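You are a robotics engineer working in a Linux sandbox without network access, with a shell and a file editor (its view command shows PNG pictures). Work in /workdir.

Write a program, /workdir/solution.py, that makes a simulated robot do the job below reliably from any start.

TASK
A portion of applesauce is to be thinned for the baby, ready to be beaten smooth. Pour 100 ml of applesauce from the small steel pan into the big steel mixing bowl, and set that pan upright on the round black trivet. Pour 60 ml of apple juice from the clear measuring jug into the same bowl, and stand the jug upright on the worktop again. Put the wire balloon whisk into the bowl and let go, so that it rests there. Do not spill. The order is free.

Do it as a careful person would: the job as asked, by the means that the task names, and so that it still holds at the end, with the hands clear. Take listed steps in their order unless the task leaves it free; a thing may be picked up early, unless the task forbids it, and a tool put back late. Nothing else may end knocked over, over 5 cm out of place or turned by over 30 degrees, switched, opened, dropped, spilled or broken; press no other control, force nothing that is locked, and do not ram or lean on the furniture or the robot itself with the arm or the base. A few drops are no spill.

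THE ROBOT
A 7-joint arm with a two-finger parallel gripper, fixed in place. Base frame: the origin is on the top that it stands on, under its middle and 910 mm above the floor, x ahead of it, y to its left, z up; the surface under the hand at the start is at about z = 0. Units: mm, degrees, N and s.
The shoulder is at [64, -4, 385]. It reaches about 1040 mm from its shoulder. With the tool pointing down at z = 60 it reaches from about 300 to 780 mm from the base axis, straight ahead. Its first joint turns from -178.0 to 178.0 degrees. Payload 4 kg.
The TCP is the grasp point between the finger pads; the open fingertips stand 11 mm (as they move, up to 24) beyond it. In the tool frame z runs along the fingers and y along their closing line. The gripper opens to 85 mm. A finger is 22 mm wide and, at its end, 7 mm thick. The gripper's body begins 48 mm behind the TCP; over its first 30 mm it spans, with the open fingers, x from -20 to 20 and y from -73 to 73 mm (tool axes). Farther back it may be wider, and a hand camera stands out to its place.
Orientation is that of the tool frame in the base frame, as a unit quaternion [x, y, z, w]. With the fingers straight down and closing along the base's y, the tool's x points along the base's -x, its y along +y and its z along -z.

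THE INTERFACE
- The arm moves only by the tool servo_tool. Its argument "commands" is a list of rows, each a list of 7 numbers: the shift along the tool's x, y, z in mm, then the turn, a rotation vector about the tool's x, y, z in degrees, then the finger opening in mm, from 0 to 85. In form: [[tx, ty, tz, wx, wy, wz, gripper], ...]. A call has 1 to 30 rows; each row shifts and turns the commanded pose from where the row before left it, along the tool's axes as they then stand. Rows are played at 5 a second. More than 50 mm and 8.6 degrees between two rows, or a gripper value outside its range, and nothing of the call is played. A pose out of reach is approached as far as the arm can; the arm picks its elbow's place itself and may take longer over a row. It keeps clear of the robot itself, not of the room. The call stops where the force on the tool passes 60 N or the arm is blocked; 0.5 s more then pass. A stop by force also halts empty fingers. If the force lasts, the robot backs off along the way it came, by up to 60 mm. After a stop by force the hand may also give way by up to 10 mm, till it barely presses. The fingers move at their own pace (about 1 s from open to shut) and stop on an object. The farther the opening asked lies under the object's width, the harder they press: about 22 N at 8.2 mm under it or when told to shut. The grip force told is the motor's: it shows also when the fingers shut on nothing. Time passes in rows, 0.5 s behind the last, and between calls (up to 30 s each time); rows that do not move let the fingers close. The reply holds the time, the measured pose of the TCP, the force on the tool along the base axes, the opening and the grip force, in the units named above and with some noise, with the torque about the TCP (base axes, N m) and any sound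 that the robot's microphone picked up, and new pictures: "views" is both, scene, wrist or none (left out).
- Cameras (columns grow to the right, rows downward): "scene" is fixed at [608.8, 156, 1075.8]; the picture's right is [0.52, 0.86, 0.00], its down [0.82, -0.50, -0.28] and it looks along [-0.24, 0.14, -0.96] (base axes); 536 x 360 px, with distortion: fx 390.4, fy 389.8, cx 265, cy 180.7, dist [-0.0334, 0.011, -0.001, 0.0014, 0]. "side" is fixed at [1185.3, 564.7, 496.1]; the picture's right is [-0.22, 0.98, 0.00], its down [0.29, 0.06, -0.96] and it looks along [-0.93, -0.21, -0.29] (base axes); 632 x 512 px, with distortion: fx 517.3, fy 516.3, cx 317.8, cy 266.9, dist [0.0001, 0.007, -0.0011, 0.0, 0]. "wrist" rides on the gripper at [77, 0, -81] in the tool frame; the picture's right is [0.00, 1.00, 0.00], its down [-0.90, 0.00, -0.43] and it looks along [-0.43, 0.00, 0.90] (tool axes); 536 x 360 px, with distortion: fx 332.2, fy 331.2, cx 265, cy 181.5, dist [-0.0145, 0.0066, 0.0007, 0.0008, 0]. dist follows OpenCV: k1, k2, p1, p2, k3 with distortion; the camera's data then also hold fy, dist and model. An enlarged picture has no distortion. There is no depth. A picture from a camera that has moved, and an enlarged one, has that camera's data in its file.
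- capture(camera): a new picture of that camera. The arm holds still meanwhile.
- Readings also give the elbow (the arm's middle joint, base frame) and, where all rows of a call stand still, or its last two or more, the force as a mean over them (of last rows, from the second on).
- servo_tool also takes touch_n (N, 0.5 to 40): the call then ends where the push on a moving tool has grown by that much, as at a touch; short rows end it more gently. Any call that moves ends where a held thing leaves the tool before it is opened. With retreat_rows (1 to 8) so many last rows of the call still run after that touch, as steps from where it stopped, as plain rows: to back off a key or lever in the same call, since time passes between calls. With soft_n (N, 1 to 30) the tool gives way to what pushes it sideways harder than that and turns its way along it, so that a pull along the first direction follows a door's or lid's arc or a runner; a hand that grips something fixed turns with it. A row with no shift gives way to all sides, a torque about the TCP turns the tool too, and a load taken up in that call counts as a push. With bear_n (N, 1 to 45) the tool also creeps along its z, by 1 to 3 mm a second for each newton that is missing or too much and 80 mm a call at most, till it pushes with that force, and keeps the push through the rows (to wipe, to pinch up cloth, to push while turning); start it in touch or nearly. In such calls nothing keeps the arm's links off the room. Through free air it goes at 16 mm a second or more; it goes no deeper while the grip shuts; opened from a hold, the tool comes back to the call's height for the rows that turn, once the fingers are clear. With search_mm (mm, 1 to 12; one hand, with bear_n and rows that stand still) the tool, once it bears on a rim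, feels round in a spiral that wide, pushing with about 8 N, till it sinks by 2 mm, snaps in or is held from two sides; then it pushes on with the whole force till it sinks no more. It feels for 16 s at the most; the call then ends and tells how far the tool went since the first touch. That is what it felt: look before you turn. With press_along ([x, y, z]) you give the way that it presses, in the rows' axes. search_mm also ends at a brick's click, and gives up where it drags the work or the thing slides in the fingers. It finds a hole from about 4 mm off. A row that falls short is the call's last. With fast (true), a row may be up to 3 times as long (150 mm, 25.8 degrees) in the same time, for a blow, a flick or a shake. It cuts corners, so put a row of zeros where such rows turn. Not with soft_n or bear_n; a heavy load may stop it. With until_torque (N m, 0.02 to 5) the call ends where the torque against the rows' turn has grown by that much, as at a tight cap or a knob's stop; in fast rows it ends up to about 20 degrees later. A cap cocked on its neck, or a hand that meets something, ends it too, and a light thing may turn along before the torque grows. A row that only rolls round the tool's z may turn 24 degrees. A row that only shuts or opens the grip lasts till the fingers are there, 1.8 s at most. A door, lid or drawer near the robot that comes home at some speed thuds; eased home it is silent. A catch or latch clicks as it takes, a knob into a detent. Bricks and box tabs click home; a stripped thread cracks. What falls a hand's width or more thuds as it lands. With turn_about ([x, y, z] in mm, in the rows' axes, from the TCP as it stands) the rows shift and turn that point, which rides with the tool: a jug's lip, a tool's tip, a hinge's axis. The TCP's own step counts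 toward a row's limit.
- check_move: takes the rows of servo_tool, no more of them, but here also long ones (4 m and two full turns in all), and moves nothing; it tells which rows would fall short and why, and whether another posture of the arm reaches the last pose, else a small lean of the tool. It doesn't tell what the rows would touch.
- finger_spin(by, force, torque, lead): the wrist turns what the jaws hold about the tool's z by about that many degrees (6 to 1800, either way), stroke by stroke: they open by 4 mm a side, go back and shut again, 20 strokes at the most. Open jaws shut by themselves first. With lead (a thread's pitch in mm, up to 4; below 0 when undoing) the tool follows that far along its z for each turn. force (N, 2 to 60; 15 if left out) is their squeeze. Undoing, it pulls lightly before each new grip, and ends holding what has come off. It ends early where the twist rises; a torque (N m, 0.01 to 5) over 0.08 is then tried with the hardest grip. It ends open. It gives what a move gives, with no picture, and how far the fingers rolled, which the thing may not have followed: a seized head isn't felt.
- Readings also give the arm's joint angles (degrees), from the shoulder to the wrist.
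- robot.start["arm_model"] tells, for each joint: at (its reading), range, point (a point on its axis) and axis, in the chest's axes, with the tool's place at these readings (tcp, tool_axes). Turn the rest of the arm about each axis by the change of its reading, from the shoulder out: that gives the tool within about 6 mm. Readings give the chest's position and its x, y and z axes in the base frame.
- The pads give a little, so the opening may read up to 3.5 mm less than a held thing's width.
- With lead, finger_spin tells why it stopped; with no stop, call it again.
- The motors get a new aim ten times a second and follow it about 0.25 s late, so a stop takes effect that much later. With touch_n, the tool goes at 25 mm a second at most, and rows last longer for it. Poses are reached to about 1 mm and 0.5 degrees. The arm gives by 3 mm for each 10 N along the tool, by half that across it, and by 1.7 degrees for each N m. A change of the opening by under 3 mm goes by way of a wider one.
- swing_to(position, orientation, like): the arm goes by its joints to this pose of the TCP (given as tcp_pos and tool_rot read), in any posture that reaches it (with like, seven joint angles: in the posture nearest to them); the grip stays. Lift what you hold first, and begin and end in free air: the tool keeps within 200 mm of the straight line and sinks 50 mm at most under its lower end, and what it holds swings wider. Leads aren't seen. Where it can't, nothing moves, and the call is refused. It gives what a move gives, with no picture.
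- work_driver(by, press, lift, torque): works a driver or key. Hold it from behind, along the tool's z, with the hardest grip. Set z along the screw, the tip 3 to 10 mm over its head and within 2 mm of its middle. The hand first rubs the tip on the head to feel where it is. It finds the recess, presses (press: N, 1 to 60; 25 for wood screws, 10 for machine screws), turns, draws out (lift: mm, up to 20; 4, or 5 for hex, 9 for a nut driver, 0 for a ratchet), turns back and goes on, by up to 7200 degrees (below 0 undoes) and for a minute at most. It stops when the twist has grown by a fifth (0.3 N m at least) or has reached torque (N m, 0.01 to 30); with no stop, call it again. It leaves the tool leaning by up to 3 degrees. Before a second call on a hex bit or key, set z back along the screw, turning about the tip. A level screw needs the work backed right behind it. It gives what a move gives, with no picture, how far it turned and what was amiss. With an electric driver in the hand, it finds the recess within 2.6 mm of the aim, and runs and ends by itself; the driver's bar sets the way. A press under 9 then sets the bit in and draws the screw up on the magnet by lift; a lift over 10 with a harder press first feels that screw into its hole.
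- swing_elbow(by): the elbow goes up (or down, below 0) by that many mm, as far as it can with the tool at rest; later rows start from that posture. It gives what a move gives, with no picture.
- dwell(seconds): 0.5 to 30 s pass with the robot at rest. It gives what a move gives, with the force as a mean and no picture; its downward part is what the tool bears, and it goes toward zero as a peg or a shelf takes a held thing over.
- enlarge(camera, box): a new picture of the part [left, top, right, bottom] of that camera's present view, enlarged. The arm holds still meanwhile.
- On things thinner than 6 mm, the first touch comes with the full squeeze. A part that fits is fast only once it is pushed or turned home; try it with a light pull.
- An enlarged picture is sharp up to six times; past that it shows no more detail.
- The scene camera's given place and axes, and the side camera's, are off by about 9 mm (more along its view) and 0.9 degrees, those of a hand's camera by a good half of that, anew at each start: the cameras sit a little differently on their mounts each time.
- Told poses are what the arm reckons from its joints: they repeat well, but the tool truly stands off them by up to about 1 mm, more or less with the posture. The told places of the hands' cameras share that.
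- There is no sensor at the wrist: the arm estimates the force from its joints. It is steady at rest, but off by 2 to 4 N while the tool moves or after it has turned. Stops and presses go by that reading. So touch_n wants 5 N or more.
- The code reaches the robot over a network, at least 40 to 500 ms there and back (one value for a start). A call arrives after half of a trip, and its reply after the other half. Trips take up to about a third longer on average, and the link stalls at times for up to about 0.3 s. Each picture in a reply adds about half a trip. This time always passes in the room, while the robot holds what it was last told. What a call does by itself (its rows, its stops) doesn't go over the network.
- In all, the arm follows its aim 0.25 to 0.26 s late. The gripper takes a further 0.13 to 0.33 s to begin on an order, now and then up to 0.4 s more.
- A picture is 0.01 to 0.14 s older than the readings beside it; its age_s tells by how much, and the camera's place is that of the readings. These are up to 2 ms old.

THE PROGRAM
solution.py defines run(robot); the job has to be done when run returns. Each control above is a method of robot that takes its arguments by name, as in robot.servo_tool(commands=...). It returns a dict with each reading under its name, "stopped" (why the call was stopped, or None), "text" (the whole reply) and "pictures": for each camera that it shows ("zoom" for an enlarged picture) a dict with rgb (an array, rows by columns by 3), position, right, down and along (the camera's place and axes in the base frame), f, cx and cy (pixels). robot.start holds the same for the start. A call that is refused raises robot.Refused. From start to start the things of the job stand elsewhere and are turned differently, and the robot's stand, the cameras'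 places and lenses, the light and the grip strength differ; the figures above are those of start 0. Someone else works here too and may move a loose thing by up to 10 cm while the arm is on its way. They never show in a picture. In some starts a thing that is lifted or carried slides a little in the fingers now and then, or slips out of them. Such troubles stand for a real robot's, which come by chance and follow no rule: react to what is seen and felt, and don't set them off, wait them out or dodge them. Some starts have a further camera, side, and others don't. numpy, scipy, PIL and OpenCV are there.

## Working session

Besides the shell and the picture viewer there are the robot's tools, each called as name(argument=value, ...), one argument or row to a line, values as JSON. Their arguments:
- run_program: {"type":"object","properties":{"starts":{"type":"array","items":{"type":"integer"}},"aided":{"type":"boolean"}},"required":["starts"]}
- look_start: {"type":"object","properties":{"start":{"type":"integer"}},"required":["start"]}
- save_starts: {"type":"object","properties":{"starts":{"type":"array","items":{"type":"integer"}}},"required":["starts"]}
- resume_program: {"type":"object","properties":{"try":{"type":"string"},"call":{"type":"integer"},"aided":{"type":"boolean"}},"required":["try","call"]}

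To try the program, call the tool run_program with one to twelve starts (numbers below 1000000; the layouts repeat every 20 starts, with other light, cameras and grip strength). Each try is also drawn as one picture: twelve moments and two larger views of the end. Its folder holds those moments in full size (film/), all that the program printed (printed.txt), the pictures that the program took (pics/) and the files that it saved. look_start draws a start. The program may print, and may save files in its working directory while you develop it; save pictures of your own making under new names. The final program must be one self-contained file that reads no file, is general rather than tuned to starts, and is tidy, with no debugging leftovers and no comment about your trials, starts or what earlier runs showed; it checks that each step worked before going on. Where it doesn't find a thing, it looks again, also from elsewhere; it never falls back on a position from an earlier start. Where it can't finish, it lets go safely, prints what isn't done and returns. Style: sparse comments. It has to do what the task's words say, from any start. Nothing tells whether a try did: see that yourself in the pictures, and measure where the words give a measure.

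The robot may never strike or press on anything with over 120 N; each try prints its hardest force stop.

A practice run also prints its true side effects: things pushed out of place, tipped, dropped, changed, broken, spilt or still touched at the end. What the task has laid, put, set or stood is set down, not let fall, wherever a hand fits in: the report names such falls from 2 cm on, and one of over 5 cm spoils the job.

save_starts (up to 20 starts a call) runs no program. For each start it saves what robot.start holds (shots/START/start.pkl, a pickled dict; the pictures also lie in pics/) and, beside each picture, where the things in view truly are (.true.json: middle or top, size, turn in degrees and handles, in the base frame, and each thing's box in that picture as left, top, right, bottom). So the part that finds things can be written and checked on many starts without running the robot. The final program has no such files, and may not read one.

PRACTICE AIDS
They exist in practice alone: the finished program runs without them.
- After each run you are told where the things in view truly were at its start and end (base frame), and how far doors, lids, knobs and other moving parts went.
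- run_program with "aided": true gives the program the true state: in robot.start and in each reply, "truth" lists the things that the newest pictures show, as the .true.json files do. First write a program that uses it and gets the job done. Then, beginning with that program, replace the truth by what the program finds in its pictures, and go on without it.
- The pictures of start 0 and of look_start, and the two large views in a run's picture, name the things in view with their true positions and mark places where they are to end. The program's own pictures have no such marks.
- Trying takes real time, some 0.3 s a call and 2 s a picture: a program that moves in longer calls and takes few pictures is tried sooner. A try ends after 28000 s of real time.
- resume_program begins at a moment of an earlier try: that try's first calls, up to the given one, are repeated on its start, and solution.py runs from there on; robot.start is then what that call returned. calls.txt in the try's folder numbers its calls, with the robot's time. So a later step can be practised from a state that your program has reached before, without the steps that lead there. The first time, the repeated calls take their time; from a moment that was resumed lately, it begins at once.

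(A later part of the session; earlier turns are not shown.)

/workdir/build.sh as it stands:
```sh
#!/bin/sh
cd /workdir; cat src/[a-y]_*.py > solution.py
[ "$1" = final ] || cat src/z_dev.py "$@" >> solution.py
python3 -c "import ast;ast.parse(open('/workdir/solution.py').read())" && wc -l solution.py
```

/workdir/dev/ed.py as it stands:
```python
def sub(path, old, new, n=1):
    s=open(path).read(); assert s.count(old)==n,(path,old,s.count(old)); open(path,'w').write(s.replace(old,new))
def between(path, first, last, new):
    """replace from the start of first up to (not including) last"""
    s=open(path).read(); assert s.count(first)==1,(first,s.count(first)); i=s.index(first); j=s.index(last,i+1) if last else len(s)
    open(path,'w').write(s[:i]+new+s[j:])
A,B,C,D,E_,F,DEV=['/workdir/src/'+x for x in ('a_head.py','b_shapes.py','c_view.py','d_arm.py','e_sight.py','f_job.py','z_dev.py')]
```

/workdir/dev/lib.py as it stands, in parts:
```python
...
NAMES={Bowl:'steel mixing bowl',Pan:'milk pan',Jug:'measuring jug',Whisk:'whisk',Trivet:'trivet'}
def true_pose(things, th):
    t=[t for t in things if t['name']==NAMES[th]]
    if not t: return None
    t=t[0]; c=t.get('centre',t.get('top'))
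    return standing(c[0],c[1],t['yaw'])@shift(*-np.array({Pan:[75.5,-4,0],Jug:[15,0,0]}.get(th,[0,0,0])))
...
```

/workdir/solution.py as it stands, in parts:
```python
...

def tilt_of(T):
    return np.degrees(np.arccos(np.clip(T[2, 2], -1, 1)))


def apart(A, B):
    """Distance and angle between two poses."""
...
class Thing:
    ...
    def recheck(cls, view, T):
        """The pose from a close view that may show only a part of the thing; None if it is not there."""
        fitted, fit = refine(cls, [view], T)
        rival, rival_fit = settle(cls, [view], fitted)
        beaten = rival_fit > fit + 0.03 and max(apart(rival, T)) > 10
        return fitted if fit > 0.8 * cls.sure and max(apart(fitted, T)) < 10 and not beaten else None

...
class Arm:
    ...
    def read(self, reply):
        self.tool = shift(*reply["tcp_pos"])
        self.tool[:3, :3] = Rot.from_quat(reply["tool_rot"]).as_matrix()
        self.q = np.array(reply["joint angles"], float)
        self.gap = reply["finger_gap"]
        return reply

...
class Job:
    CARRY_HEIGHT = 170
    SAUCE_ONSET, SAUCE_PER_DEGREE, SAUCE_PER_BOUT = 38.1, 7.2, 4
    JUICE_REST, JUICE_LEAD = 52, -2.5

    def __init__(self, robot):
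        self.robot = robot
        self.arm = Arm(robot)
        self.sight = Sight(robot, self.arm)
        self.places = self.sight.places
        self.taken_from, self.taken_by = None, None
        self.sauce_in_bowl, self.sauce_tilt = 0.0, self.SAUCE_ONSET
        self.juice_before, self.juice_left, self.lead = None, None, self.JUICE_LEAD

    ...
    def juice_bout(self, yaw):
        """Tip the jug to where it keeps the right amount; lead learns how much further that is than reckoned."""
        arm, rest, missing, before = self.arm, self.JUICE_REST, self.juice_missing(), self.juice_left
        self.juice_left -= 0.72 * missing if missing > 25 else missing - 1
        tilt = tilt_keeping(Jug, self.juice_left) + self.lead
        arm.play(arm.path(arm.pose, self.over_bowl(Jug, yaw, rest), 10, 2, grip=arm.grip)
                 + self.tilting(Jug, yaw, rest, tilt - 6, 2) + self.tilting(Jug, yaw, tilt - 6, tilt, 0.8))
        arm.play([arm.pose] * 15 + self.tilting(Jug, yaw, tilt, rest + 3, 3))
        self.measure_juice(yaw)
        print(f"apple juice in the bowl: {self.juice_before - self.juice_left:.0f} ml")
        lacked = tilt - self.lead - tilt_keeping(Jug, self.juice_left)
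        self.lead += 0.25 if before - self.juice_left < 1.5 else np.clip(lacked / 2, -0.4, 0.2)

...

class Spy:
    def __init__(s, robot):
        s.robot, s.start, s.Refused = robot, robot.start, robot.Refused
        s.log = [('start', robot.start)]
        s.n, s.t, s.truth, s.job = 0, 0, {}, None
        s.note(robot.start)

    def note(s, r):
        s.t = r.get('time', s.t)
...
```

```bash
cd /workdir/dev; cat > e41.py <<'E'
from ed import *
sub(B,"fit > 0.8 * cls.sure and","fit > cls.sure - 0.18 and")
sub(F,"self.juice_left -= 0.72 * missing if missing > 25 else missing - 1\n","self.juice_left -= missing * np.interp(missing, *self.JUICE_SHARES)\n")
sub(F,"    JUICE_REST, JUICE_LEAD = 52, -2.5\n","    JUICE_REST, JUICE_LEAD = 52, -2.5\n    JUICE_SHARES = (5, 12, 22, 35), (0.75, 1.12, 1.08, 0.72)  # by the ml missing: the share of it that a bout aims at\n")
E
python3 e41.py; cd ..; ./build.sh final; python3 -m pyflakes solution.py 2>&1 | head; python3 - <<'E'
import ast,re
s=open('/workdir/solution.py').read(); t=ast.parse(s)
for n in ast.walk(t):
    if isinstance(n,(ast.FunctionDef,ast.ClassDef)) and len(re.findall(r'\b'+n.name+r'\b',s))<2: print('unused',n.name)
    if isinstance(n,ast.Name) and isinstance(n.ctx,ast.Store) and len(re.findall(r'\b'+n.id+r'\b',s))<2: print('unused var',n.id)
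    if isinstance(n,ast.Attribute) and isinstance(n.ctx,ast.Store) and len(re.findall(r'\b'+n.attr+r'\b',s))<2: print('unused attr',n.attr)
print(max(map(len,s.split('\n'))))
E
grep -n '#' solution.py; grep -nE 'truth|open\(|pickle' solution.py
```

```text
1471 solution.py
python3.13: No module named pyflakes
unused tilt_of
136
31:# ---------------------------------------------------------------- geometry
100:# ---------------------------------------------------------------- shapes
101:# Each thing's frame lies under its axis, with x along the handle (for the whisk: toward the balloon).
366:# ---------------------------------------------------------------- pictures
471:    patch *= 116 / (patch.mean((1, 2, 3), keepdims=True) + 0.005) ** 0.55  # place edges in linear light, weigh in grey levels
534:# ---------------------------------------------------------------- arm
641:                balls[..., 0] - radii + 20]  # the camera mast rises behind the arm's base
772:# ---------------------------------------------------------------- looking
1018:        orange = np.maximum.accumulate(colours[::-1] @ (1, 0, -1))[::-1]  # fills in the glints
1024:# ---------------------------------------------------------------- the job
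1046:    JUICE_SHARES = (5, 12, 22, 35), (0.75, 1.12, 1.08, 0.72)  # by the ml missing: the share of it that a bout aims at
1177:    # ---- applesauce
1282:    # ---- apple juice
1385:    # ---- whisk
1422:    # ---- the whole
```

```bash
cd /workdir/dev; cat > e42.py <<'E'
from ed import *
t='''def tilt_of(T):
    return np.degrees(np.arccos(np.clip(T[2, 2], -1, 1)))


'''
sub(A,t,''); sub(DEV,'class Spy:',t+'class Spy:')
sub('/workdir/dev/lib.py','def true_pose',t+'def true_pose')
E
python3 e42.py; cd ..; ./build.sh final; cp solution.py /tmp/final_v1.py
```

```text
1467 solution.py
```

run_program(
  starts=[1000,1001,1002,1003,1004,1005,1006,1007,1008,1009,1010,1011],
)

```text
start 1000: the program ran to its end; ended at 436 s after 156 calls; force stops 0; side effects: none; picture: runs/022_start1000/film.png
truly, at the start (base frame, mm): milk pan middle [447.0, 140.0, 49.0], turned -167.0 degrees; steel mixing bowl middle [310.0, 390.0, 63.0], turned -90.0 degrees; trivet top [130.0, 610.0, 18.0], turned -90.0 degrees; measuring jug middle [368.0, 718.0, 73.0], turned 52.0 degrees; main worktop top [110.0, 114.0, 0.0], turned -90.0 degrees; whisk middle [510.0, 420.0, 27.0], turned -90.0 degrees; blender rotor middle [157.0, 346.0, 32.0], turned to 0.0 degrees (shut 0.0, open 360.0); blender plug middle [220.0, 53.0, 69.0], turned 180.0 degrees; trivet middle [130.0, 610.0, 9.0], turned -90.0 degrees
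truly, at the end (base frame, mm): milk pan middle [115.0, 539.0, 67.0], turned -100.0 degrees; steel mixing bowl middle [310.0, 390.0, 63.0], turned -90.0 degrees; trivet top [130.0, 610.0, 18.0], turned -90.0 degrees; measuring jug middle [337.0, 603.0, 73.0], turned -48.0 degrees; main worktop top [110.0, 114.0, 0.0], turned -90.0 degrees; whisk middle [338.0, 436.0, 98.0], turned -121.0 degrees; blender rotor middle [157.0, 346.0, 32.0], turned to 0.0 degrees (shut 0.0, open 360.0)
truly, parts that move: blender rotor turns from 0 (shut) to 360 (open) degrees: 0 at the start, 0 to 0 on the way, 0 at the end; front right burner knob turns from 0 (shut) to 245 (open) degrees: 230 at the start, 230 to 230 on the way, 230 at the end; blender button slides from 0 (shut) to 3 (open) mm: -0 at the start, -0 to -0 on the way, -0 at the end; dial turns from 0 (shut) to 355 (open) degrees: 0 at the start, 0 to 0 on the way, 0 at the end; back right burner knob turns from 0 (shut) to 245 (open) degrees: 0 at the start, 0 to 0 on the way, 0 at the end
applesauce in the bowl: 100 ml (measured)
apple juice in the bowl: 43 ml
apple juice in the bowl: 56 ml

start 1001: the program ran to its end; ended at 386 s after 139 calls; force stops 0; side effects: none; picture: runs/022_start1001/film.png
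truly, at the start (base frame, mm): milk pan middle [428.0, 18.0, 49.0], turned 25.0 degrees; steel mixing bowl middle [310.0, 390.0, 63.0], turned -90.0 degrees; trivet top [130.0, 610.0, 18.0], turned -90.0 degrees; measuring jug middle [410.0, 690.0, 73.0], turned -103.0 degrees; main worktop top [110.0, 114.0, 0.0], turned -90.0 degrees; whisk middle [503.0, 397.0, 27.0], turned -80.0 degrees
truly, at the end (base frame, mm): milk pan middle [116.0, 536.0, 67.0], turned -100.0 degrees; steel mixing bowl middle [310.0, 390.0, 63.0], turned -90.0 degrees; trivet top [130.0, 610.0, 18.0], turned -90.0 degrees; measuring jug middle [361.0, 602.0, 73.0], turned -60.0 degrees; main worktop top [110.0, 114.0, 0.0], turned -90.0 degrees; whisk middle [348.0, 427.0, 98.0], turned -136.0 degrees; blender rotor middle [157.0, 346.0, 32.0], turned to 0.0 degrees (shut 0.0, open 360.0)
truly, parts that move: front right burner knob turns from 0 (shut) to 245 (open) degrees: 230 at the start, 230 to 230 on the way, 230 at the end; blender button slides from 0 (shut) to 3 (open) mm: -0 at the start, -0 to -0 on the way, -0 at the end; dial turns from 0 (shut) to 355 (open) degrees: 0 at the start, 0 to 0 on the way, 0 at the end; back right burner knob turns from 0 (shut) to 245 (open) degrees: 0 at the start, 0 to 0 on the way, 0 at the end; blender rotor turns from 0 (shut) to 360 (open) degrees: 0 at the start, 0 to 0 on the way, 0 at the end
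applesauce in the bowl: 103 ml (measured)
apple juice in the bowl: 39 ml
apple juice in the bowl: 57 ml

start 1002: the program ran to its end; ended at 374 s after 159 calls; force stops 0; side effects: none; picture: runs/022_start1002/film.png
truly, at the start (base frame, mm): milk pan middle [406.0, -24.0, 49.0], turned -103.0 degrees; steel mixing bowl middle [310.0, 390.0, 63.0], turned -90.0 degrees; trivet top [130.0, 610.0, 18.0], turned -90.0 degrees; measuring jug middle [407.0, 702.0, 73.0], turned -22.0 degrees; main worktop top [110.0, 114.0, 0.0], turned -90.0 degrees; whisk middle [510.0, 420.0, 27.0], turned -90.0 degrees; trivet middle [130.0, 610.0, 9.0], turned -90.0 degrees
truly, at the end (base frame, mm): milk pan middle [115.0, 537.0, 67.0], turned -100.0 degrees; steel mixing bowl middle [310.0, 390.0, 63.0], turned -90.0 degrees; trivet top [130.0, 610.0, 18.0], turned -90.0 degrees; measuring jug middle [369.0, 595.0, 73.0], turned -60.0 degrees; main worktop top [110.0, 114.0, 0.0], turned -90.0 degrees; whisk middle [339.0, 436.0, 98.0], turned -121.0 degrees; blender rotor middle [157.0, 346.0, 32.0], turned to 0.0 degrees (shut 0.0, open 360.0)
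truly, parts that move: front right burner knob turns from 0 (shut) to 245 (open) degrees: 230 at the start, 230 to 230 on the way, 230 at the end; back right burner knob turns from 0 (shut) to 245 (open) degrees: 0 at the start, 0 to 0 on the way, 0 at the end; blender rotor turns from 0 (shut) to 360 (open) degrees: 0 at the start, 0 to 0 on the way, 0 at the end; blender button slides from 0 (shut) to 3 (open) mm: -0 at the start, -0 to -0 on the way, -0 at the end; dial turns from 0 (shut) to 355 (open) degrees: 0 at the start, 0 to 0 on the way, 0 at the end
applesauce in the bowl: 100 ml (measured)
apple juice in the bowl: 42 ml
apple juice in the bowl: 66 ml
whisk: the whisk slipped out of the fingers

start 1003: the program ran to its end; ended at 372 s after 141 calls; force stops 0; side effects: whisk was dropped, not set down; picture: runs/022_start1003/film.png
truly, at the start (base frame, mm): milk pan middle [457.0, -24.0, 49.0], turned -49.0 degrees; steel mixing bowl middle [310.0, 390.0, 63.0], turned -90.0 degrees; trivet top [130.0, 610.0, 18.0], turned -90.0 degrees; measuring jug middle [377.0, 716.0, 73.0], turned 4.0 degrees; main worktop top [110.0, 114.0, 0.0], turned -90.0 degrees; whisk middle [510.0, 420.0, 27.0], turned -90.0 degrees; blender plug middle [220.0, 53.0, 69.0], turned 180.0 degrees
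truly, at the end (base frame, mm): milk pan middle [115.0, 541.0, 67.0], turned -99.0 degrees; steel mixing bowl middle [310.0, 390.0, 63.0], turned -90.0 degrees; trivet top [130.0, 610.0, 18.0], turned -90.0 degrees; measuring jug middle [339.0, 604.0, 73.0], turned -47.0 degrees; main worktop top [110.0, 114.0, 0.0], turned -90.0 degrees; whisk middle [324.0, 449.0, 86.0], turned -106.0 degrees; blender rotor middle [157.0, 346.0, 32.0], turned to 0.0 degrees (shut 0.0, open 360.0)
truly, parts that move: blender rotor turns from 0 (shut) to 360 (open) degrees: 0 at the start, 0 to 0 on the way, 0 at the end; front right burner knob turns from 0 (shut) to 245 (open) degrees: 230 at the start, 230 to 230 on the way, 230 at the end; blender button slides from 0 (shut) to 3 (open) mm: -0 at the start, -0 to -0 on the way, -0 at the end; dial turns from 0 (shut) to 355 (open) degrees: 0 at the start, 0 to 0 on the way, 0 at the end; back right burner knob turns from 0 (shut) to 245 (open) degrees: 0 at the start, 0 to 0 on the way, 0 at the end
applesauce in the bowl: 101 ml (measured)
apple juice in the bowl: 37 ml
apple juice in the bowl: 52 ml
apple juice in the bowl: 62 ml
whisk: the whisk slipped out of the fingers

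start 1004: the program ran to its end; ended at 343 s after 124 calls; force stops 0; side effects: none; picture: runs/022_start1004/film.png
truly, at the start (base frame, mm): milk pan middle [476.0, 50.0, 49.0], turned -94.0 degrees; steel mixing bowl middle [310.0, 390.0, 63.0], turned -90.0 degrees; trivet top [130.0, 610.0, 18.0], turned -90.0 degrees; measuring jug middle [409.0, 678.0, 73.0], turned -91.0 degrees; main worktop top [110.0, 114.0, 0.0], turned -90.0 degrees; whisk middle [510.0, 420.0, 27.0], turned -90.0 degrees; blender plug middle [220.0, 53.0, 69.0], turned 180.0 degrees
truly, at the end (base frame, mm): milk pan middle [114.0, 540.0, 67.0], turned -100.0 degrees; steel mixing bowl middle [310.0, 390.0, 63.0], turned -90.0 degrees; trivet top [130.0, 610.0, 18.0], turned -90.0 degrees; measuring jug middle [371.0, 607.0, 73.0], turned -61.0 degrees; main worktop top [110.0, 114.0, 0.0], turned -90.0 degrees; whisk middle [338.0, 436.0, 98.0], turned -121.0 degrees; blender rotor middle [157.0, 346.0, 32.0], turned to 0.0 degrees (shut 0.0, open 360.0)
truly, parts that move: front right burner knob turns from 0 (shut) to 245 (open) degrees: 230 at the start, 230 to 230 on the way, 230 at the end; blender button slides from 0 (shut) to 3 (open) mm: -0 at the start, -0 to -0 on the way, -0 at the end; dial turns from 0 (shut) to 355 (open) degrees: 0 at the start, 0 to 0 on the way, 0 at the end; back right burner knob turns from 0 (shut) to 245 (open) degrees: 0 at the start, 0 to 0 on the way, 0 at the end; blender rotor turns from 0 (shut) to 360 (open) degrees: 0 at the start, 0 to 0 on the way, 0 at the end
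applesauce in the bowl: 104 ml (measured)
apple juice in the bowl: 55 ml
apple juice in the bowl: 60 ml

start 1005: the program ran to its end; ended at 451 s after 172 calls; force stops 0; side effects: none; picture: runs/022_start1005/film.png
truly, at the start (base frame, mm): milk pan middle [457.0, 87.0, 49.0], turned -35.0 degrees; steel mixing bowl middle [310.0, 390.0, 63.0], turned -90.0 degrees; trivet top [130.0, 610.0, 18.0], turned -90.0 degrees; measuring jug middle [487.0, 684.0, 73.0], turned 61.0 degrees; main worktop top [110.0, 114.0, 0.0], turned -90.0 degrees; whisk middle [510.0, 420.0, 27.0], turned -90.0 degrees; potato masher middle [-76.0, 500.0, 29.0], turned -90.0 degrees; hand blender middle [-9.0, 279.0, 30.0], turned 112.0 degrees; blender button middle [-130.0, 231.0, 58.0], slid to -0.0 (shut 0.0, open 3.0); trivet middle [130.0, 610.0, 9.0], turned -90.0 degrees
truly, at the end (base frame, mm): milk pan middle [115.0, 540.0, 67.0], turned -100.0 degrees; steel mixing bowl middle [310.0, 390.0, 63.0], turned -90.0 degrees; trivet top [130.0, 610.0, 18.0], turned -90.0 degrees; measuring jug middle [360.0, 615.0, 73.0], turned 167.0 degrees; main worktop top [110.0, 114.0, 0.0], turned -90.0 degrees; whisk middle [285.0, 438.0, 98.0], turned -59.0 degrees; blender rotor middle [157.0, 346.0, 32.0], turned to 0.0 degrees (shut 0.0, open 360.0)
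truly, parts that move: blender button slides from 0 (shut) to 3 (open) mm: -0 at the start, -0 to -0 on the way, -0 at the end; front right burner knob turns from 0 (shut) to 245 (open) degrees: 230 at the start, 230 to 230 on the way, 230 at the end; back right burner knob turns from 0 (shut) to 245 (open) degrees: 0 at the start, 0 to 0 on the way, 0 at the end; blender rotor turns from 0 (shut) to 360 (open) degrees: 0 at the start, 0 to 0 on the way, 0 at the end
applesauce in the bowl: 98 ml (measured)
apple juice in the bowl: 51 ml
apple juice in the bowl: 71 ml
whisk: the whisk is no longer where it was
whisk: the whisk slipped out of the fingers

start 1006: the program ran to its end; ended at 387 s after 148 calls; force stops 0; side effects: none; picture: runs/022_start1006/film.png
truly, at the start (base frame, mm): milk pan middle [463.0, 28.0, 49.0], turned -86.0 degrees; steel mixing bowl middle [310.0, 390.0, 63.0], turned -90.0 degrees; trivet top [130.0, 610.0, 18.0], turned -90.0 degrees; measuring jug middle [460.0, 682.0, 73.0], turned 155.0 degrees; main worktop top [110.0, 114.0, 0.0], turned -90.0 degrees; whisk middle [510.0, 420.0, 27.0], turned -90.0 degrees; blender rotor middle [157.0, 346.0, 32.0], turned to 0.0 degrees (shut 0.0, open 360.0)
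truly, at the end (base frame, mm): milk pan middle [114.0, 536.0, 67.0], turned -100.0 degrees; steel mixing bowl middle [310.0, 390.0, 63.0], turned -90.0 degrees; trivet top [130.0, 610.0, 18.0], turned -90.0 degrees; measuring jug middle [380.0, 590.0, 73.0], turned -60.0 degrees; main worktop top [110.0, 114.0, 0.0], turned -90.0 degrees; whisk middle [339.0, 435.0, 98.0], turned -121.0 degrees; blender rotor middle [157.0, 346.0, 32.0], turned to 0.0 degrees (shut 0.0, open 360.0)
truly, parts that move: blender rotor turns from 0 (shut) to 360 (open) degrees: 0 at the start, 0 to 0 on the way, 0 at the end; front right burner knob turns from 0 (shut) to 245 (open) degrees: 230 at the start, 230 to 230 on the way, 230 at the end; back right burner knob turns from 0 (shut) to 245 (open) degrees: 0 at the start, 0 to 0 on the way, 0 at the end; blender button slides from 0 (shut) to 3 (open) mm: -0 at the start, -0 to -0 on the way, -0 at the end; dial turns from 0 (shut) to 355 (open) degrees: 0 at the start, 0 to 0 on the way, 0 at the end
applesauce in the bowl: 104 ml (measured)
apple juice in the bowl: 40 ml
apple juice in the bowl: 57 ml

start 1007: the program ran to its end; ended at 438 s after 158 calls; force stops 0; side effects: none; picture: runs/022_start1007/film.png
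truly, at the start (base frame, mm): milk pan middle [416.0, 40.0, 49.0], turned 172.0 degrees; steel mixing bowl middle [310.0, 390.0, 63.0], turned -90.0 degrees; trivet top [130.0, 610.0, 18.0], turned -90.0 degrees; measuring jug middle [355.0, 733.0, 73.0], turned 3.0 degrees; main worktop top [110.0, 114.0, 0.0], turned -90.0 degrees; whisk middle [510.0, 420.0, 27.0], turned -90.0 degrees; blender rotor middle [157.0, 346.0, 32.0], turned to 0.0 degrees (shut 0.0, open 360.0)
truly, at the end (base frame, mm): milk pan middle [114.0, 538.0, 67.0], turned -101.0 degrees; steel mixing bowl middle [310.0, 390.0, 63.0], turned -90.0 degrees; trivet top [130.0, 610.0, 18.0], turned -90.0 degrees; measuring jug middle [332.0, 602.0, 73.0], turned -48.0 degrees; main worktop top [110.0, 114.0, 0.0], turned -90.0 degrees; whisk middle [336.0, 437.0, 98.0], turned -121.0 degrees; blender rotor middle [157.0, 346.0, 32.0], turned to 0.0 degrees (shut 0.0, open 360.0)
truly, parts that move: blender rotor turns from 0 (shut) to 360 (open) degrees: 0 at the start, 0 to 0 on the way, 0 at the end; front right burner knob turns from 0 (shut) to 245 (open) degrees: 230 at the start, 230 to 230 on the way, 230 at the end; blender button slides from 0 (shut) to 3 (open) mm: -0 at the start, -0 to -0 on the way, -0 at the end; dial turns from 0 (shut) to 355 (open) degrees: 0 at the start, 0 to 0 on the way, 0 at the end; back right burner knob turns from 0 (shut) to 245 (open) degrees: 0 at the start, 0 to 0 on the way, 0 at the end
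applesauce in the bowl: 105 ml (measured)
apple juice in the bowl: 50 ml
apple juice in the bowl: 62 ml

start 1008: the program ran to its end; ended at 417 s after 158 calls; force stops 0; side effects: none; picture: runs/022_start1008/film.png
truly, at the start (base frame, mm): milk pan middle [433.0, 136.0, 49.0], turned 155.0 degrees; steel mixing bowl middle [310.0, 440.0, 63.0], turned -90.0 degrees; trivet top [130.0, 660.0, 18.0], turned -90.0 degrees; measuring jug middle [504.0, 772.0, 73.0], turned -2.0 degrees; main worktop top [110.0, 164.0, 0.0], turned -90.0 degrees; whisk middle [510.0, 470.0, 27.0], turned -90.0 degrees; blender plug middle [220.0, 103.0, 69.0], turned 180.0 degrees
truly, at the end (base frame, mm): milk pan middle [115.0, 589.0, 67.0], turned -100.0 degrees; steel mixing bowl middle [310.0, 440.0, 63.0], turned -90.0 degrees; trivet top [130.0, 660.0, 18.0], turned -90.0 degrees; measuring jug middle [381.0, 636.0, 73.0], turned -48.0 degrees; main worktop top [110.0, 164.0, 0.0], turned -90.0 degrees; whisk middle [326.0, 491.0, 98.0], turned -107.0 degrees; blender rotor middle [158.0, 396.0, 32.0], turned to 0.0 degrees (shut 0.0, open 360.0)
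truly, parts that move: front right burner knob turns from 0 (shut) to 245 (open) degrees: 230 at the start, 230 to 230 on the way, 230 at the end; back right burner knob turns from 0 (shut) to 245 (open) degrees: 0 at the start, 0 to 0 on the way, 0 at the end; blender button slides from 0 (shut) to 3 (open) mm: -0 at the start, -0 to -0 on the way, -0 at the end; dial turns from 0 (shut) to 355 (open) degrees: 0 at the start, 0 to 0 on the way, 0 at the end; blender rotor turns from 0 (shut) to 360 (open) degrees: 0 at the start, 0 to 0 on the way, 0 at the end
applesauce in the bowl: 106 ml (measured)
apple juice in the bowl: 42 ml
apple juice in the bowl: 57 ml

start 1009: the program ran to its end; ended at 403 s after 157 calls; force stops 0; side effects: none; picture: runs/022_start1009/film.png
truly, at the start (base frame, mm): milk pan middle [474.0, 58.0, 49.0], turned 79.0 degrees; steel mixing bowl middle [310.0, 390.0, 63.0], turned -90.0 degrees; trivet top [130.0, 610.0, 18.0], turned -90.0 degrees; measuring jug middle [472.0, 726.0, 73.0], turned -62.0 degrees; main worktop top [110.0, 114.0, 0.0], turned -90.0 degrees; whisk middle [510.0, 420.0, 27.0], turned -90.0 degrees; blender rotor middle [157.0, 346.0, 32.0], turned to 0.0 degrees (shut 0.0, open 360.0); blender plug middle [220.0, 53.0, 69.0], turned 180.0 degrees
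truly, at the end (base frame, mm): milk pan middle [114.0, 538.0, 67.0], turned -100.0 degrees; steel mixing bowl middle [310.0, 390.0, 63.0], turned -90.0 degrees; trivet top [130.0, 610.0, 18.0], turned -90.0 degrees; measuring jug middle [369.0, 600.0, 73.0], turned -48.0 degrees; main worktop top [110.0, 114.0, 0.0], turned -90.0 degrees; whisk middle [327.0, 441.0, 98.0], turned -107.0 degrees; blender rotor middle [157.0, 346.0, 32.0], turned to 0.0 degrees (shut 0.0, open 360.0)
truly, parts that move: blender rotor turns from 0 (shut) to 360 (open) degrees: 0 at the start, 0 to 0 on the way, 0 at the end; front right burner knob turns from 0 (shut) to 245 (open) degrees: 230 at the start, 230 to 230 on the way, 230 at the end; blender button slides from 0 (shut) to 3 (open) mm: -0 at the start, -0 to -0 on the way, -0 at the end; dial turns from 0 (shut) to 355 (open) degrees: 0 at the start, 0 to 0 on the way, 0 at the end; back right burner knob turns from 0 (shut) to 245 (open) degrees: 0 at the start, 0 to 0 on the way, 0 at the end
applesauce in the bowl: 105 ml (measured)
apple juice in the bowl: 48 ml
apple juice in the bowl: 57 ml

start 1010: the program ran to its end; ended at 448 s after 194 calls; force stops 0; side effects: none; picture: runs/022_start1010/film.png
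truly, at the start (base frame, mm): milk pan middle [430.0, 139.0, 49.0], turned -10.0 degrees; steel mixing bowl middle [310.0, 390.0, 63.0], turned -90.0 degrees; trivet top [130.0, 610.0, 18.0], turned -90.0 degrees; measuring jug middle [380.0, 715.0, 73.0], turned 46.0 degrees; main worktop top [110.0, 114.0, 0.0], turned -90.0 degrees; whisk middle [514.0, 436.0, 27.0], turned -78.0 degrees; potato masher middle [-76.0, 500.0, 29.0], turned -90.0 degrees; hand blender middle [-9.0, 279.0, 30.0], turned 112.0 degrees; blender button middle [-130.0, 231.0, 58.0], slid to -0.0 (shut 0.0, open 3.0); trivet middle [130.0, 610.0, 9.0], turned -90.0 degrees
truly, at the end (base frame, mm): milk pan middle [114.0, 539.0, 67.0], turned -100.0 degrees; steel mixing bowl middle [305.0, 382.0, 63.0], turned -88.0 degrees; trivet top [130.0, 610.0, 18.0], turned -90.0 degrees; measuring jug middle [358.0, 588.0, 73.0], turned -48.0 degrees; main worktop top [110.0, 114.0, 0.0], turned -90.0 degrees; whisk middle [343.0, 420.0, 98.0], turned -135.0 degrees
truly, parts that move: blender button slides from 0 (shut) to 3 (open) mm: -0 at the start, -0 to -0 on the way, -0 at the end; front right burner knob turns from 0 (shut) to 245 (open) degrees: 230 at the start, 230 to 230 on the way, 230 at the end; back right burner knob turns from 0 (shut) to 245 (open) degrees: 0 at the start, 0 to 0 on the way, 0 at the end; blender rotor turns from 0 (shut) to 360 (open) degrees: 0 at the start, 0 to 0 on the way, 0 at the end
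applesauce: the pan slid in the fingers
applesauce in the bowl: 105 ml (measured)
apple_juice: the jug slid in the fingers
apple juice in the bowl: 31 ml
apple juice in the bowl: 51 ml
apple juice in the bowl: 64 ml

start 1011: the program ran to its end; ended at 557 s after 180 calls; force stops 0; side effects: measuring jug tipped; spilled 146 ml or g; something was spilt; picture: runs/022_start1011/film.png
truly, at the start (base frame, mm): milk pan middle [405.0, 39.0, 49.0], turned -60.0 degrees; steel mixing bowl middle [310.0, 390.0, 63.0], turned -90.0 degrees; trivet top [130.0, 610.0, 18.0], turned -90.0 degrees; measuring jug middle [438.0, 726.0, 73.0], turned -130.0 degrees; main worktop top [110.0, 114.0, 0.0], turned -90.0 degrees; whisk middle [536.0, 391.0, 27.0], turned -86.0 degrees; blender plug middle [220.0, 53.0, 69.0], turned 180.0 degrees
truly, at the end (base frame, mm): milk pan middle [115.0, 538.0, 67.0], turned -100.0 degrees; steel mixing bowl middle [310.0, 389.0, 63.0], turned -90.0 degrees; trivet top [130.0, 610.0, 18.0], turned -90.0 degrees; measuring jug middle [408.0, 565.0, 48.0], turned -161.0 degrees; main worktop top [110.0, 114.0, 0.0], turned -90.0 degrees; whisk middle [362.0, 402.0, 98.0], turned -166.0 degrees
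truly, parts that move: front right burner knob turns from 0 (shut) to 245 (open) degrees: 230 at the start, 230 to 230 on the way, 230 at the end; blender button slides from 0 (shut) to 3 (open) mm: -0 at the start, -0 to -0 on the way, -0 at the end; blender rotor turns from 0 (shut) to 360 (open) degrees: 0 at the start, 0 to 0 on the way, 0 at the end; dial turns from 0 (shut) to 355 (open) degrees: 0 at the start, 0 to 0 on the way, 0 at the end; back right burner knob turns from 0 (shut) to 245 (open) degrees: 0 at the start, 0 to 0 on the way, 0 at the end
applesauce in the bowl: 101 ml (measured)
apple_juice: the jug slid in the fingers
apple_juice: the jug slipped out of the fingers
apple_juice: the jug was not found
Not done: pouring the apple juice and standing the jug on the worktop
whisk: the whisk is no longer where it was
```

```bash
cd /workdir; ls runs/022_start1011 runs/022_start1011/pics | head -120 | tr '\n' ' '; sed -n '55,115p' runs/022_start1011/calls.txt | cut -c1-220
```

```text
runs/022_start1011: calls.txt film film.png pics printed.txt solution.py  runs/022_start1011/pics: 000_scene.json 000_scene.png 000_side.json 000_side.png 000_wrist.json 000_wrist.png 003_wrist.json 003_wrist.png 006_wrist.json 006_wrist.png 009_wrist.json 009_wrist.png 011_wrist.json 011_wrist.png 014_wrist.json 014_wrist.png 015_scene.json 015_scene.png 019_wrist.json 019_wrist.png 021_wrist.json 021_wrist.png 026_wrist.json 026_wrist.png 030_wrist.json 030_wrist.png 031_wrist.json 031_wrist.png 033_scene.json 033_scene.png 035_wrist.json 035_wrist.png 042_wrist.json 042_wrist.png 043_scene.json 043_scene.png 044_wrist.json 044_wrist.png 045_zoom.json 045_zoom.png 046_wrist.json 046_wrist.png 050_wrist.json 050_wrist.png 051_wrist.json 051_wrist.png 052_scene.json 052_scene.png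 054_wrist.json 054_wrist.png 064_wrist.json 064_wrist.png 065_wrist.json 065_wrist.png 066_scene.json 066_scene.png 068_wrist.json 068_wrist.png 071_wrist.json 071_wrist.png 074_wrist.json 074_wrist.png 077_wrist.json 077_wrist.png 080_wrist.json 080_wrist.png 084_wrist.json 084_wrist.png 093_wrist.json 093_wrist.png 096_wrist.json 096_wrist.png 098_wrist.json 098_wrist.png 102_wrist.json 102_wrist.png 104_wrist.json 104_wrist.png 109_wrist.json 109_wrist.png 115_wrist.json 115_wrist.png 117_wrist.json 117_wrist.png 118_scene.json 118_scene.png 120_wrist.json 120_wrist.png 123_wrist.json 123_wrist.png 126_wrist.json 126_wrist.png 128_wrist.json 128_wrist.png 129_scene.json 129_scene.png 131_wrist.json 131_wrist.png 134_wrist.json 134_wrist.png 136_wrist.json 136_wrist.png 139_wrist.json 139_wrist.png 141_wrist.json 141_wrist.png 144_wrist.json 144_wrist.png 145_scene.json 145_scene.png 148_wrist.json 55 128.5 s swing_to
56 129.3 s servo_tool
57 138.6 s swing_to
58 139.3 s servo_tool
59 142.2 s swing_to
60 144.4 s servo_tool
61 145.2 s servo_tool
62 147.3 s servo_tool
63 148.1 s servo_tool
64 151.3 s servo_tool
65 153.4 s servo_tool
66 155.0 s servo_tool
67 155.7 s servo_tool
68 158.4 s servo_tool
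69 161.0 s servo_tool
70 163.2 s servo_tool
71 164.8 s servo_tool
72 170.9 s swing_to
73 172.6 s servo_tool
74 173.4 s servo_tool
75 176.5 s swing_to
76 177.2 s servo_tool
77 183.8 s swing_to
78 184.6 s servo_tool
79 188.5 s swing_to
80 190.5 s servo_tool
81 191.2 s servo_tool
82 193.4 s servo_tool
83 194.2 s servo_tool
84 197.7 s servo_tool
85 199.6 s servo_tool
86 201.3 s servo_tool
87 202.1 s servo_tool
88 204.9 s servo_tool
89 206.1 s servo_tool
90 212.1 s swing_to
91 214.2 s servo_tool
92 215.0 s servo_tool
93 218.1 s swing_to
94 218.8 s servo_tool
95 220.4 s capture
96 229.9 s swing_to
97 230.6 s servo_tool
98 235.5 s swing_to
99 237.0 s servo_tool
100 248.6 s swing_to
101 249.3 s servo_tool
102 255.9 s swing_to
103 256.7 s servo_tool
104 261.7 s capture
105 271.5 s swing_to
106 272.3 s servo_tool
107 276.1 s swing_to
108 276.8 s servo_tool
109 281.4 s swing_to
110 282.1 s servo_tool
111 299.1 s swing_to
112 299.9 s servo_tool
113 306.7 s swing_to
114 307.4 s servo_tool
115 324.2 s swing_to
```

View /workdir/runs/022_start1011/film.png

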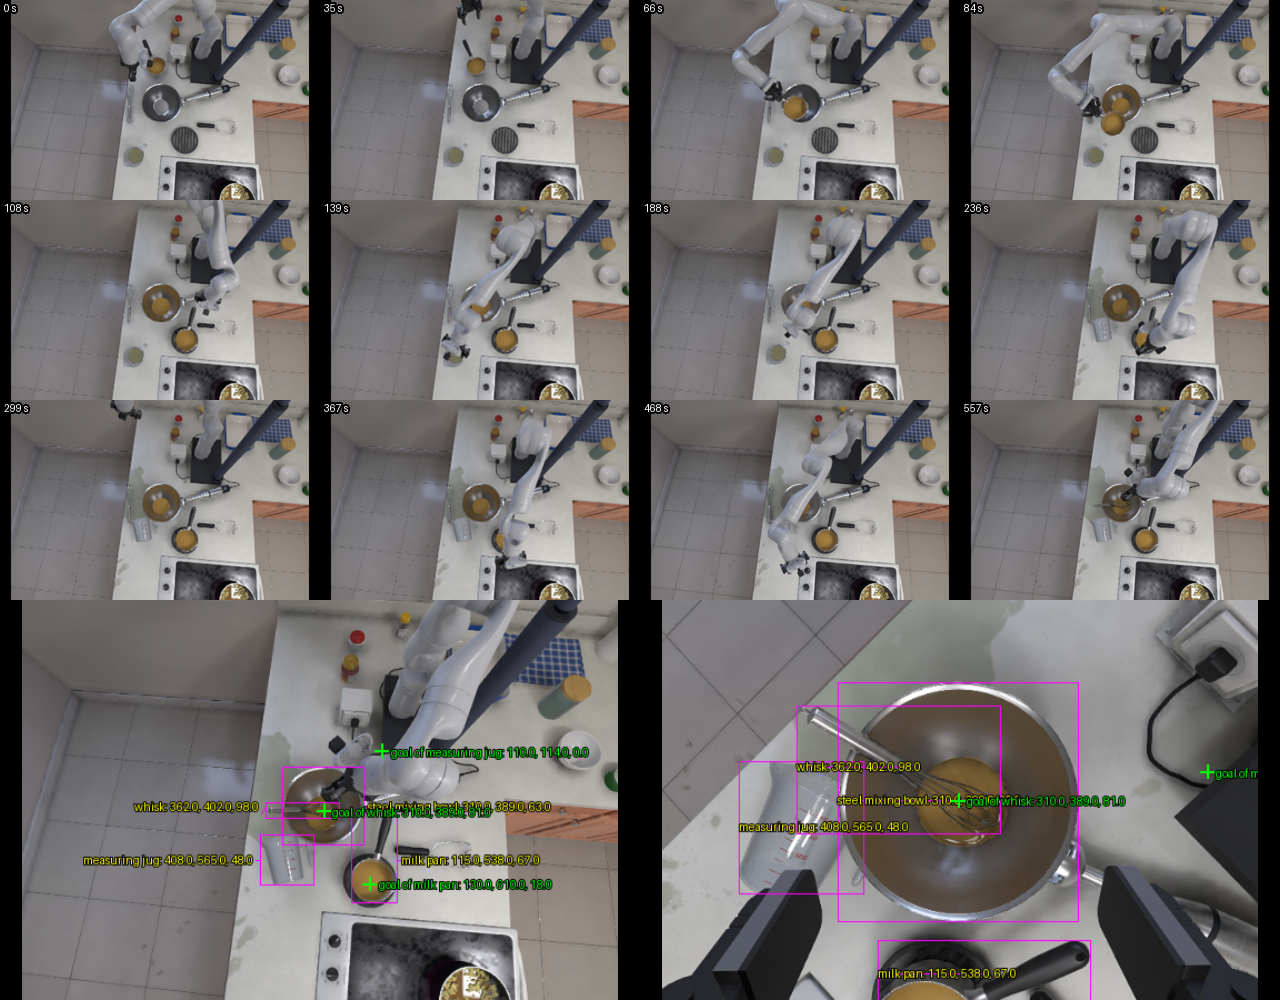

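```bash
cd /workdir; ./build.sh
```

```text
1564 solution.py
```

run_program(
  starts=[1011,1003,1005,1010,1002,1004],
  aided=true,
)

```text
start 1011: the program ran to its end; ended at 391 s after 165 calls; force stops 0; side effects: none; picture: runs/023_start1011/film.png
truly, at the start (base frame, mm): milk pan middle [405.0, 39.0, 49.0], turned -60.0 degrees; steel mixing bowl middle [310.0, 390.0, 63.0], turned -90.0 degrees; trivet top [130.0, 610.0, 18.0], turned -90.0 degrees; measuring jug middle [438.0, 726.0, 73.0], turned -130.0 degrees; main worktop top [110.0, 114.0, 0.0], turned -90.0 degrees; whisk middle [536.0, 391.0, 27.0], turned -86.0 degrees; blender plug middle [220.0, 53.0, 69.0], turned 180.0 degrees
truly, at the end (base frame, mm): milk pan middle [114.0, 538.0, 67.0], turned -100.0 degrees; steel mixing bowl middle [310.0, 390.0, 63.0], turned -90.0 degrees; trivet top [130.0, 610.0, 18.0], turned -90.0 degrees; measuring jug middle [396.0, 602.0, 73.0], turned -60.0 degrees; main worktop top [110.0, 114.0, 0.0], turned -90.0 degrees; whisk middle [273.0, 429.0, 98.0], turned -47.0 degrees
truly, parts that move: front right burner knob turns from 0 (shut) to 245 (open) degrees: 230 at the start, 230 to 230 on the way, 230 at the end; blender button slides from 0 (shut) to 3 (open) mm: -0 at the start, -0 to -0 on the way, -0 at the end; dial turns from 0 (shut) to 355 (open) degrees: 0 at the start, 0 to 0 on the way, 0 at the end; blender rotor turns from 0 (shut) to 360 (open) degrees: 0 at the start, 0 to 0 on the way, 0 at the end; back right burner knob turns from 0 (shut) to 245 (open) degrees: 0 at the start, 0 to 0 on the way, 0 at the end
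applesauce: the pan slid in the fingers
applesauce in the bowl: 106 ml (measured)
apple juice in the bowl: 42 ml
apple juice in the bowl: 60 ml
whisk: the whisk is no longer where it was
end 165 391.3

start 1003: the program ran to its end; ended at 430 s after 167 calls; force stops 0; side effects: none; picture: runs/023_start1003/film.png
truly, at the start (base frame, mm): milk pan middle [457.0, -24.0, 49.0], turned -49.0 degrees; steel mixing bowl middle [310.0, 390.0, 63.0], turned -90.0 degrees; trivet top [130.0, 610.0, 18.0], turned -90.0 degrees; measuring jug middle [377.0, 716.0, 73.0], turned 4.0 degrees; main worktop top [110.0, 114.0, 0.0], turned -90.0 degrees; whisk middle [510.0, 420.0, 27.0], turned -90.0 degrees; blender plug middle [220.0, 53.0, 69.0], turned 180.0 degrees
truly, at the end (base frame, mm): milk pan middle [115.0, 540.0, 67.0], turned -100.0 degrees; steel mixing bowl middle [310.0, 390.0, 63.0], turned -90.0 degrees; trivet top [130.0, 610.0, 18.0], turned -90.0 degrees; measuring jug middle [338.0, 599.0, 73.0], turned -48.0 degrees; main worktop top [110.0, 114.0, 0.0], turned -90.0 degrees; whisk middle [321.0, 442.0, 98.0], turned -105.0 degrees; blender rotor middle [157.0, 346.0, 32.0], turned to 0.0 degrees (shut 0.0, open 360.0)
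truly, parts that move: blender rotor turns from 0 (shut) to 360 (open) degrees: 0 at the start, 0 to 0 on the way, 0 at the end; front right burner knob turns from 0 (shut) to 245 (open) degrees: 230 at the start, 230 to 230 on the way, 230 at the end; blender button slides from 0 (shut) to 3 (open) mm: -0 at the start, -0 to -0 on the way, -0 at the end; dial turns from 0 (shut) to 355 (open) degrees: 0 at the start, 0 to 0 on the way, 0 at the end; back right burner knob turns from 0 (shut) to 245 (open) degrees: 0 at the start, 0 to 0 on the way, 0 at the end
applesauce: the pan slipped out of the fingers
applesauce in the bowl: 101 ml (measured)
apple juice in the bowl: 45 ml
apple juice in the bowl: 47 ml
apple juice in the bowl: 59 ml
end 167 429.8

start 1005: the program ran to its end; ended at 505 s after 196 calls; force stops 0; side effects: none; picture: runs/023_start1005/film.png
truly, at the start (base frame, mm): milk pan middle [457.0, 87.0, 49.0], turned -35.0 degrees; steel mixing bowl middle [310.0, 390.0, 63.0], turned -90.0 degrees; trivet top [130.0, 610.0, 18.0], turned -90.0 degrees; measuring jug middle [487.0, 684.0, 73.0], turned 61.0 degrees; main worktop top [110.0, 114.0, 0.0], turned -90.0 degrees; whisk middle [510.0, 420.0, 27.0], turned -90.0 degrees; potato masher middle [-76.0, 500.0, 29.0], turned -90.0 degrees; hand blender middle [-9.0, 279.0, 30.0], turned 112.0 degrees; blender button middle [-130.0, 231.0, 58.0], slid to -0.0 (shut 0.0, open 3.0); trivet middle [130.0, 610.0, 9.0], turned -90.0 degrees
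truly, at the end (base frame, mm): milk pan middle [115.0, 538.0, 67.0], turned -101.0 degrees; steel mixing bowl middle [310.0, 390.0, 63.0], turned -90.0 degrees; trivet top [130.0, 610.0, 18.0], turned -90.0 degrees; measuring jug middle [357.0, 616.0, 73.0], turned 168.0 degrees; main worktop top [110.0, 114.0, 0.0], turned -90.0 degrees; whisk middle [327.0, 441.0, 98.0], turned -106.0 degrees; blender rotor middle [157.0, 346.0, 32.0], turned to 0.0 degrees (shut 0.0, open 360.0)
truly, parts that move: blender button slides from 0 (shut) to 3 (open) mm: -0 at the start, -0 to -0 on the way, -0 at the end; front right burner knob turns from 0 (shut) to 245 (open) degrees: 230 at the start, 230 to 230 on the way, 230 at the end; back right burner knob turns from 0 (shut) to 245 (open) degrees: 0 at the start, 0 to 0 on the way, 0 at the end; blender rotor turns from 0 (shut) to 360 (open) degrees: 0 at the start, 0 to 0 on the way, 0 at the end
applesauce: the pan slid in the fingers
applesauce: the pan slid in the fingers
applesauce: the pan slid in the fingers
applesauce in the bowl: 98 ml (measured)
apple juice in the bowl: 53 ml
apple juice in the bowl: 62 ml
end 196 504.9

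start 1010: the program ran to its end; ended at 435 s after 185 calls; force stops 0; side effects: none; picture: runs/023_start1010/film.png
truly, at the start (base frame, mm): milk pan middle [430.0, 139.0, 49.0], turned -10.0 degrees; steel mixing bowl middle [310.0, 390.0, 63.0], turned -90.0 degrees; trivet top [130.0, 610.0, 18.0], turned -90.0 degrees; measuring jug middle [380.0, 715.0, 73.0], turned 46.0 degrees; main worktop top [110.0, 114.0, 0.0], turned -90.0 degrees; whisk middle [514.0, 436.0, 27.0], turned -78.0 degrees; potato masher middle [-76.0, 500.0, 29.0], turned -90.0 degrees; hand blender middle [-9.0, 279.0, 30.0], turned 112.0 degrees; blender button middle [-130.0, 231.0, 58.0], slid to -0.0 (shut 0.0, open 3.0); trivet middle [130.0, 610.0, 9.0], turned -90.0 degrees
truly, at the end (base frame, mm): milk pan middle [114.0, 538.0, 67.0], turned -100.0 degrees; steel mixing bowl middle [310.0, 390.0, 63.0], turned -90.0 degrees; trivet top [130.0, 610.0, 18.0], turned -90.0 degrees; measuring jug middle [364.0, 591.0, 73.0], turned -48.0 degrees; main worktop top [110.0, 114.0, 0.0], turned -90.0 degrees; whisk middle [339.0, 436.0, 98.0], turned -121.0 degrees; blender rotor middle [157.0, 346.0, 32.0], turned to 0.0 degrees (shut 0.0, open 360.0)
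truly, parts that move: blender button slides from 0 (shut) to 3 (open) mm: -0 at the start, -0 to -0 on the way, -0 at the end; front right burner knob turns from 0 (shut) to 245 (open) degrees: 230 at the start, 230 to 230 on the way, 230 at the end; back right burner knob turns from 0 (shut) to 245 (open) degrees: 0 at the start, 0 to 0 on the way, 0 at the end; blender rotor turns from 0 (shut) to 360 (open) degrees: 0 at the start, 0 to 0 on the way, 0 at the end
applesauce: the pan slid in the fingers
applesauce: the pan slid in the fingers
applesauce in the bowl: 98 ml (measured)
apple juice in the bowl: 33 ml
apple juice in the bowl: 58 ml
end 185 435.4

start 1002: the program ran to its end; ended at 629 s after 233 calls; force stops 2, the hardest at 60 N; side effects: spilled 18 ml or g; something was spilt; picture: runs/023_start1002/film.png
truly, at the start (base frame, mm): milk pan middle [406.0, -24.0, 49.0], turned -103.0 degrees; steel mixing bowl middle [310.0, 390.0, 63.0], turned -90.0 degrees; trivet top [130.0, 610.0, 18.0], turned -90.0 degrees; measuring jug middle [407.0, 702.0, 73.0], turned -22.0 degrees; main worktop top [110.0, 114.0, 0.0], turned -90.0 degrees; whisk middle [510.0, 420.0, 27.0], turned -90.0 degrees; trivet middle [130.0, 610.0, 9.0], turned -90.0 degrees
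truly, at the end (base frame, mm): milk pan middle [115.0, 538.0, 67.0], turned -100.0 degrees; steel mixing bowl middle [309.0, 387.0, 63.0], turned -91.0 degrees; trivet top [130.0, 610.0, 18.0], turned -90.0 degrees; measuring jug middle [393.0, 565.0, 73.0], turned -61.0 degrees; main worktop top [110.0, 114.0, 0.0], turned -90.0 degrees; whisk middle [461.0, 387.0, 14.0], turned -93.0 degrees; lid middle [250.0, -180.0, 93.0], turned -90.0 degrees; honey jar middle [250.0, -180.0, 48.0], turned -90.0 degrees; dial middle [230.0, -330.0, 48.0], turned to 0.0 degrees (shut 0.0, open 355.0); kitchen timer middle [230.0, -330.0, 17.0], turned -150.0 degrees
truly, parts that move: front right burner knob turns from 0 (shut) to 245 (open) degrees: 230 at the start, 230 to 230 on the way, 230 at the end; back right burner knob turns from 0 (shut) to 245 (open) degrees: 0 at the start, 0 to 0 on the way, 0 at the end; blender rotor turns from 0 (shut) to 360 (open) degrees: 0 at the start, 0 to 0 on the way, 0 at the end; blender button slides from 0 (shut) to 3 (open) mm: -0 at the start, -0 to -0 on the way, -0 at the end; dial turns from 0 (shut) to 355 (open) degrees: 0 at the start, 0 to 0 on the way, 0 at the end
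applesauce in the bowl: 102 ml (measured)
apple_juice: the jug slipped out of the fingers
apple juice in the bowl: 44 ml
apple juice in the bowl: 56 ml
whisk: the whisk is no longer where it was
whisk: the arm finds no clear way
whisk: the arm finds no clear way
whisk: the arm finds no clear way
whisk: the arm finds no clear way
whisk: the arm finds no clear way
whisk: the whisk was not found
Not done: resting the whisk in the bowl
end 233 629.1

start 1004: the program ran to its end; ended at 349 s after 124 calls; force stops 0; side effects: none; picture: runs/023_start1004/film.png
truly, at the start (base frame, mm): milk pan middle [476.0, 50.0, 49.0], turned -94.0 degrees; steel mixing bowl middle [310.0, 390.0, 63.0], turned -90.0 degrees; trivet top [130.0, 610.0, 18.0], turned -90.0 degrees; measuring jug middle [409.0, 678.0, 73.0], turned -91.0 degrees; main worktop top [110.0, 114.0, 0.0], turned -90.0 degrees; whisk middle [510.0, 420.0, 27.0], turned -90.0 degrees; blender plug middle [220.0, 53.0, 69.0], turned 180.0 degrees
truly, at the end (base frame, mm): milk pan middle [115.0, 540.0, 67.0], turned -100.0 degrees; steel mixing bowl middle [310.0, 390.0, 63.0], turned -90.0 degrees; trivet top [130.0, 610.0, 18.0], turned -90.0 degrees; measuring jug middle [372.0, 606.0, 73.0], turned -60.0 degrees; main worktop top [110.0, 114.0, 0.0], turned -90.0 degrees; whisk middle [339.0, 435.0, 98.0], turned -121.0 degrees; blender rotor middle [157.0, 346.0, 32.0], turned to 0.0 degrees (shut 0.0, open 360.0)
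truly, parts that move: front right burner knob turns from 0 (shut) to 245 (open) degrees: 230 at the start, 230 to 230 on the way, 230 at the end; blender button slides from 0 (shut) to 3 (open) mm: -0 at the start, -0 to -0 on the way, -0 at the end; blender rotor turns from 0 (shut) to 360 (open) degrees: 0 at the start, 0 to 0 on the way, 0 at the end; dial turns from 0 (shut) to 355 (open) degrees: 0 at the start, 0 to 0 on the way, 0 at the end; back right burner knob turns from 0 (shut) to 245 (open) degrees: 0 at the start, 0 to 0 on the way, 0 at the end
applesauce in the bowl: 104 ml (measured)
apple juice in the bowl: 55 ml
apple juice in the bowl: 59 ml
end 124 348.5
```

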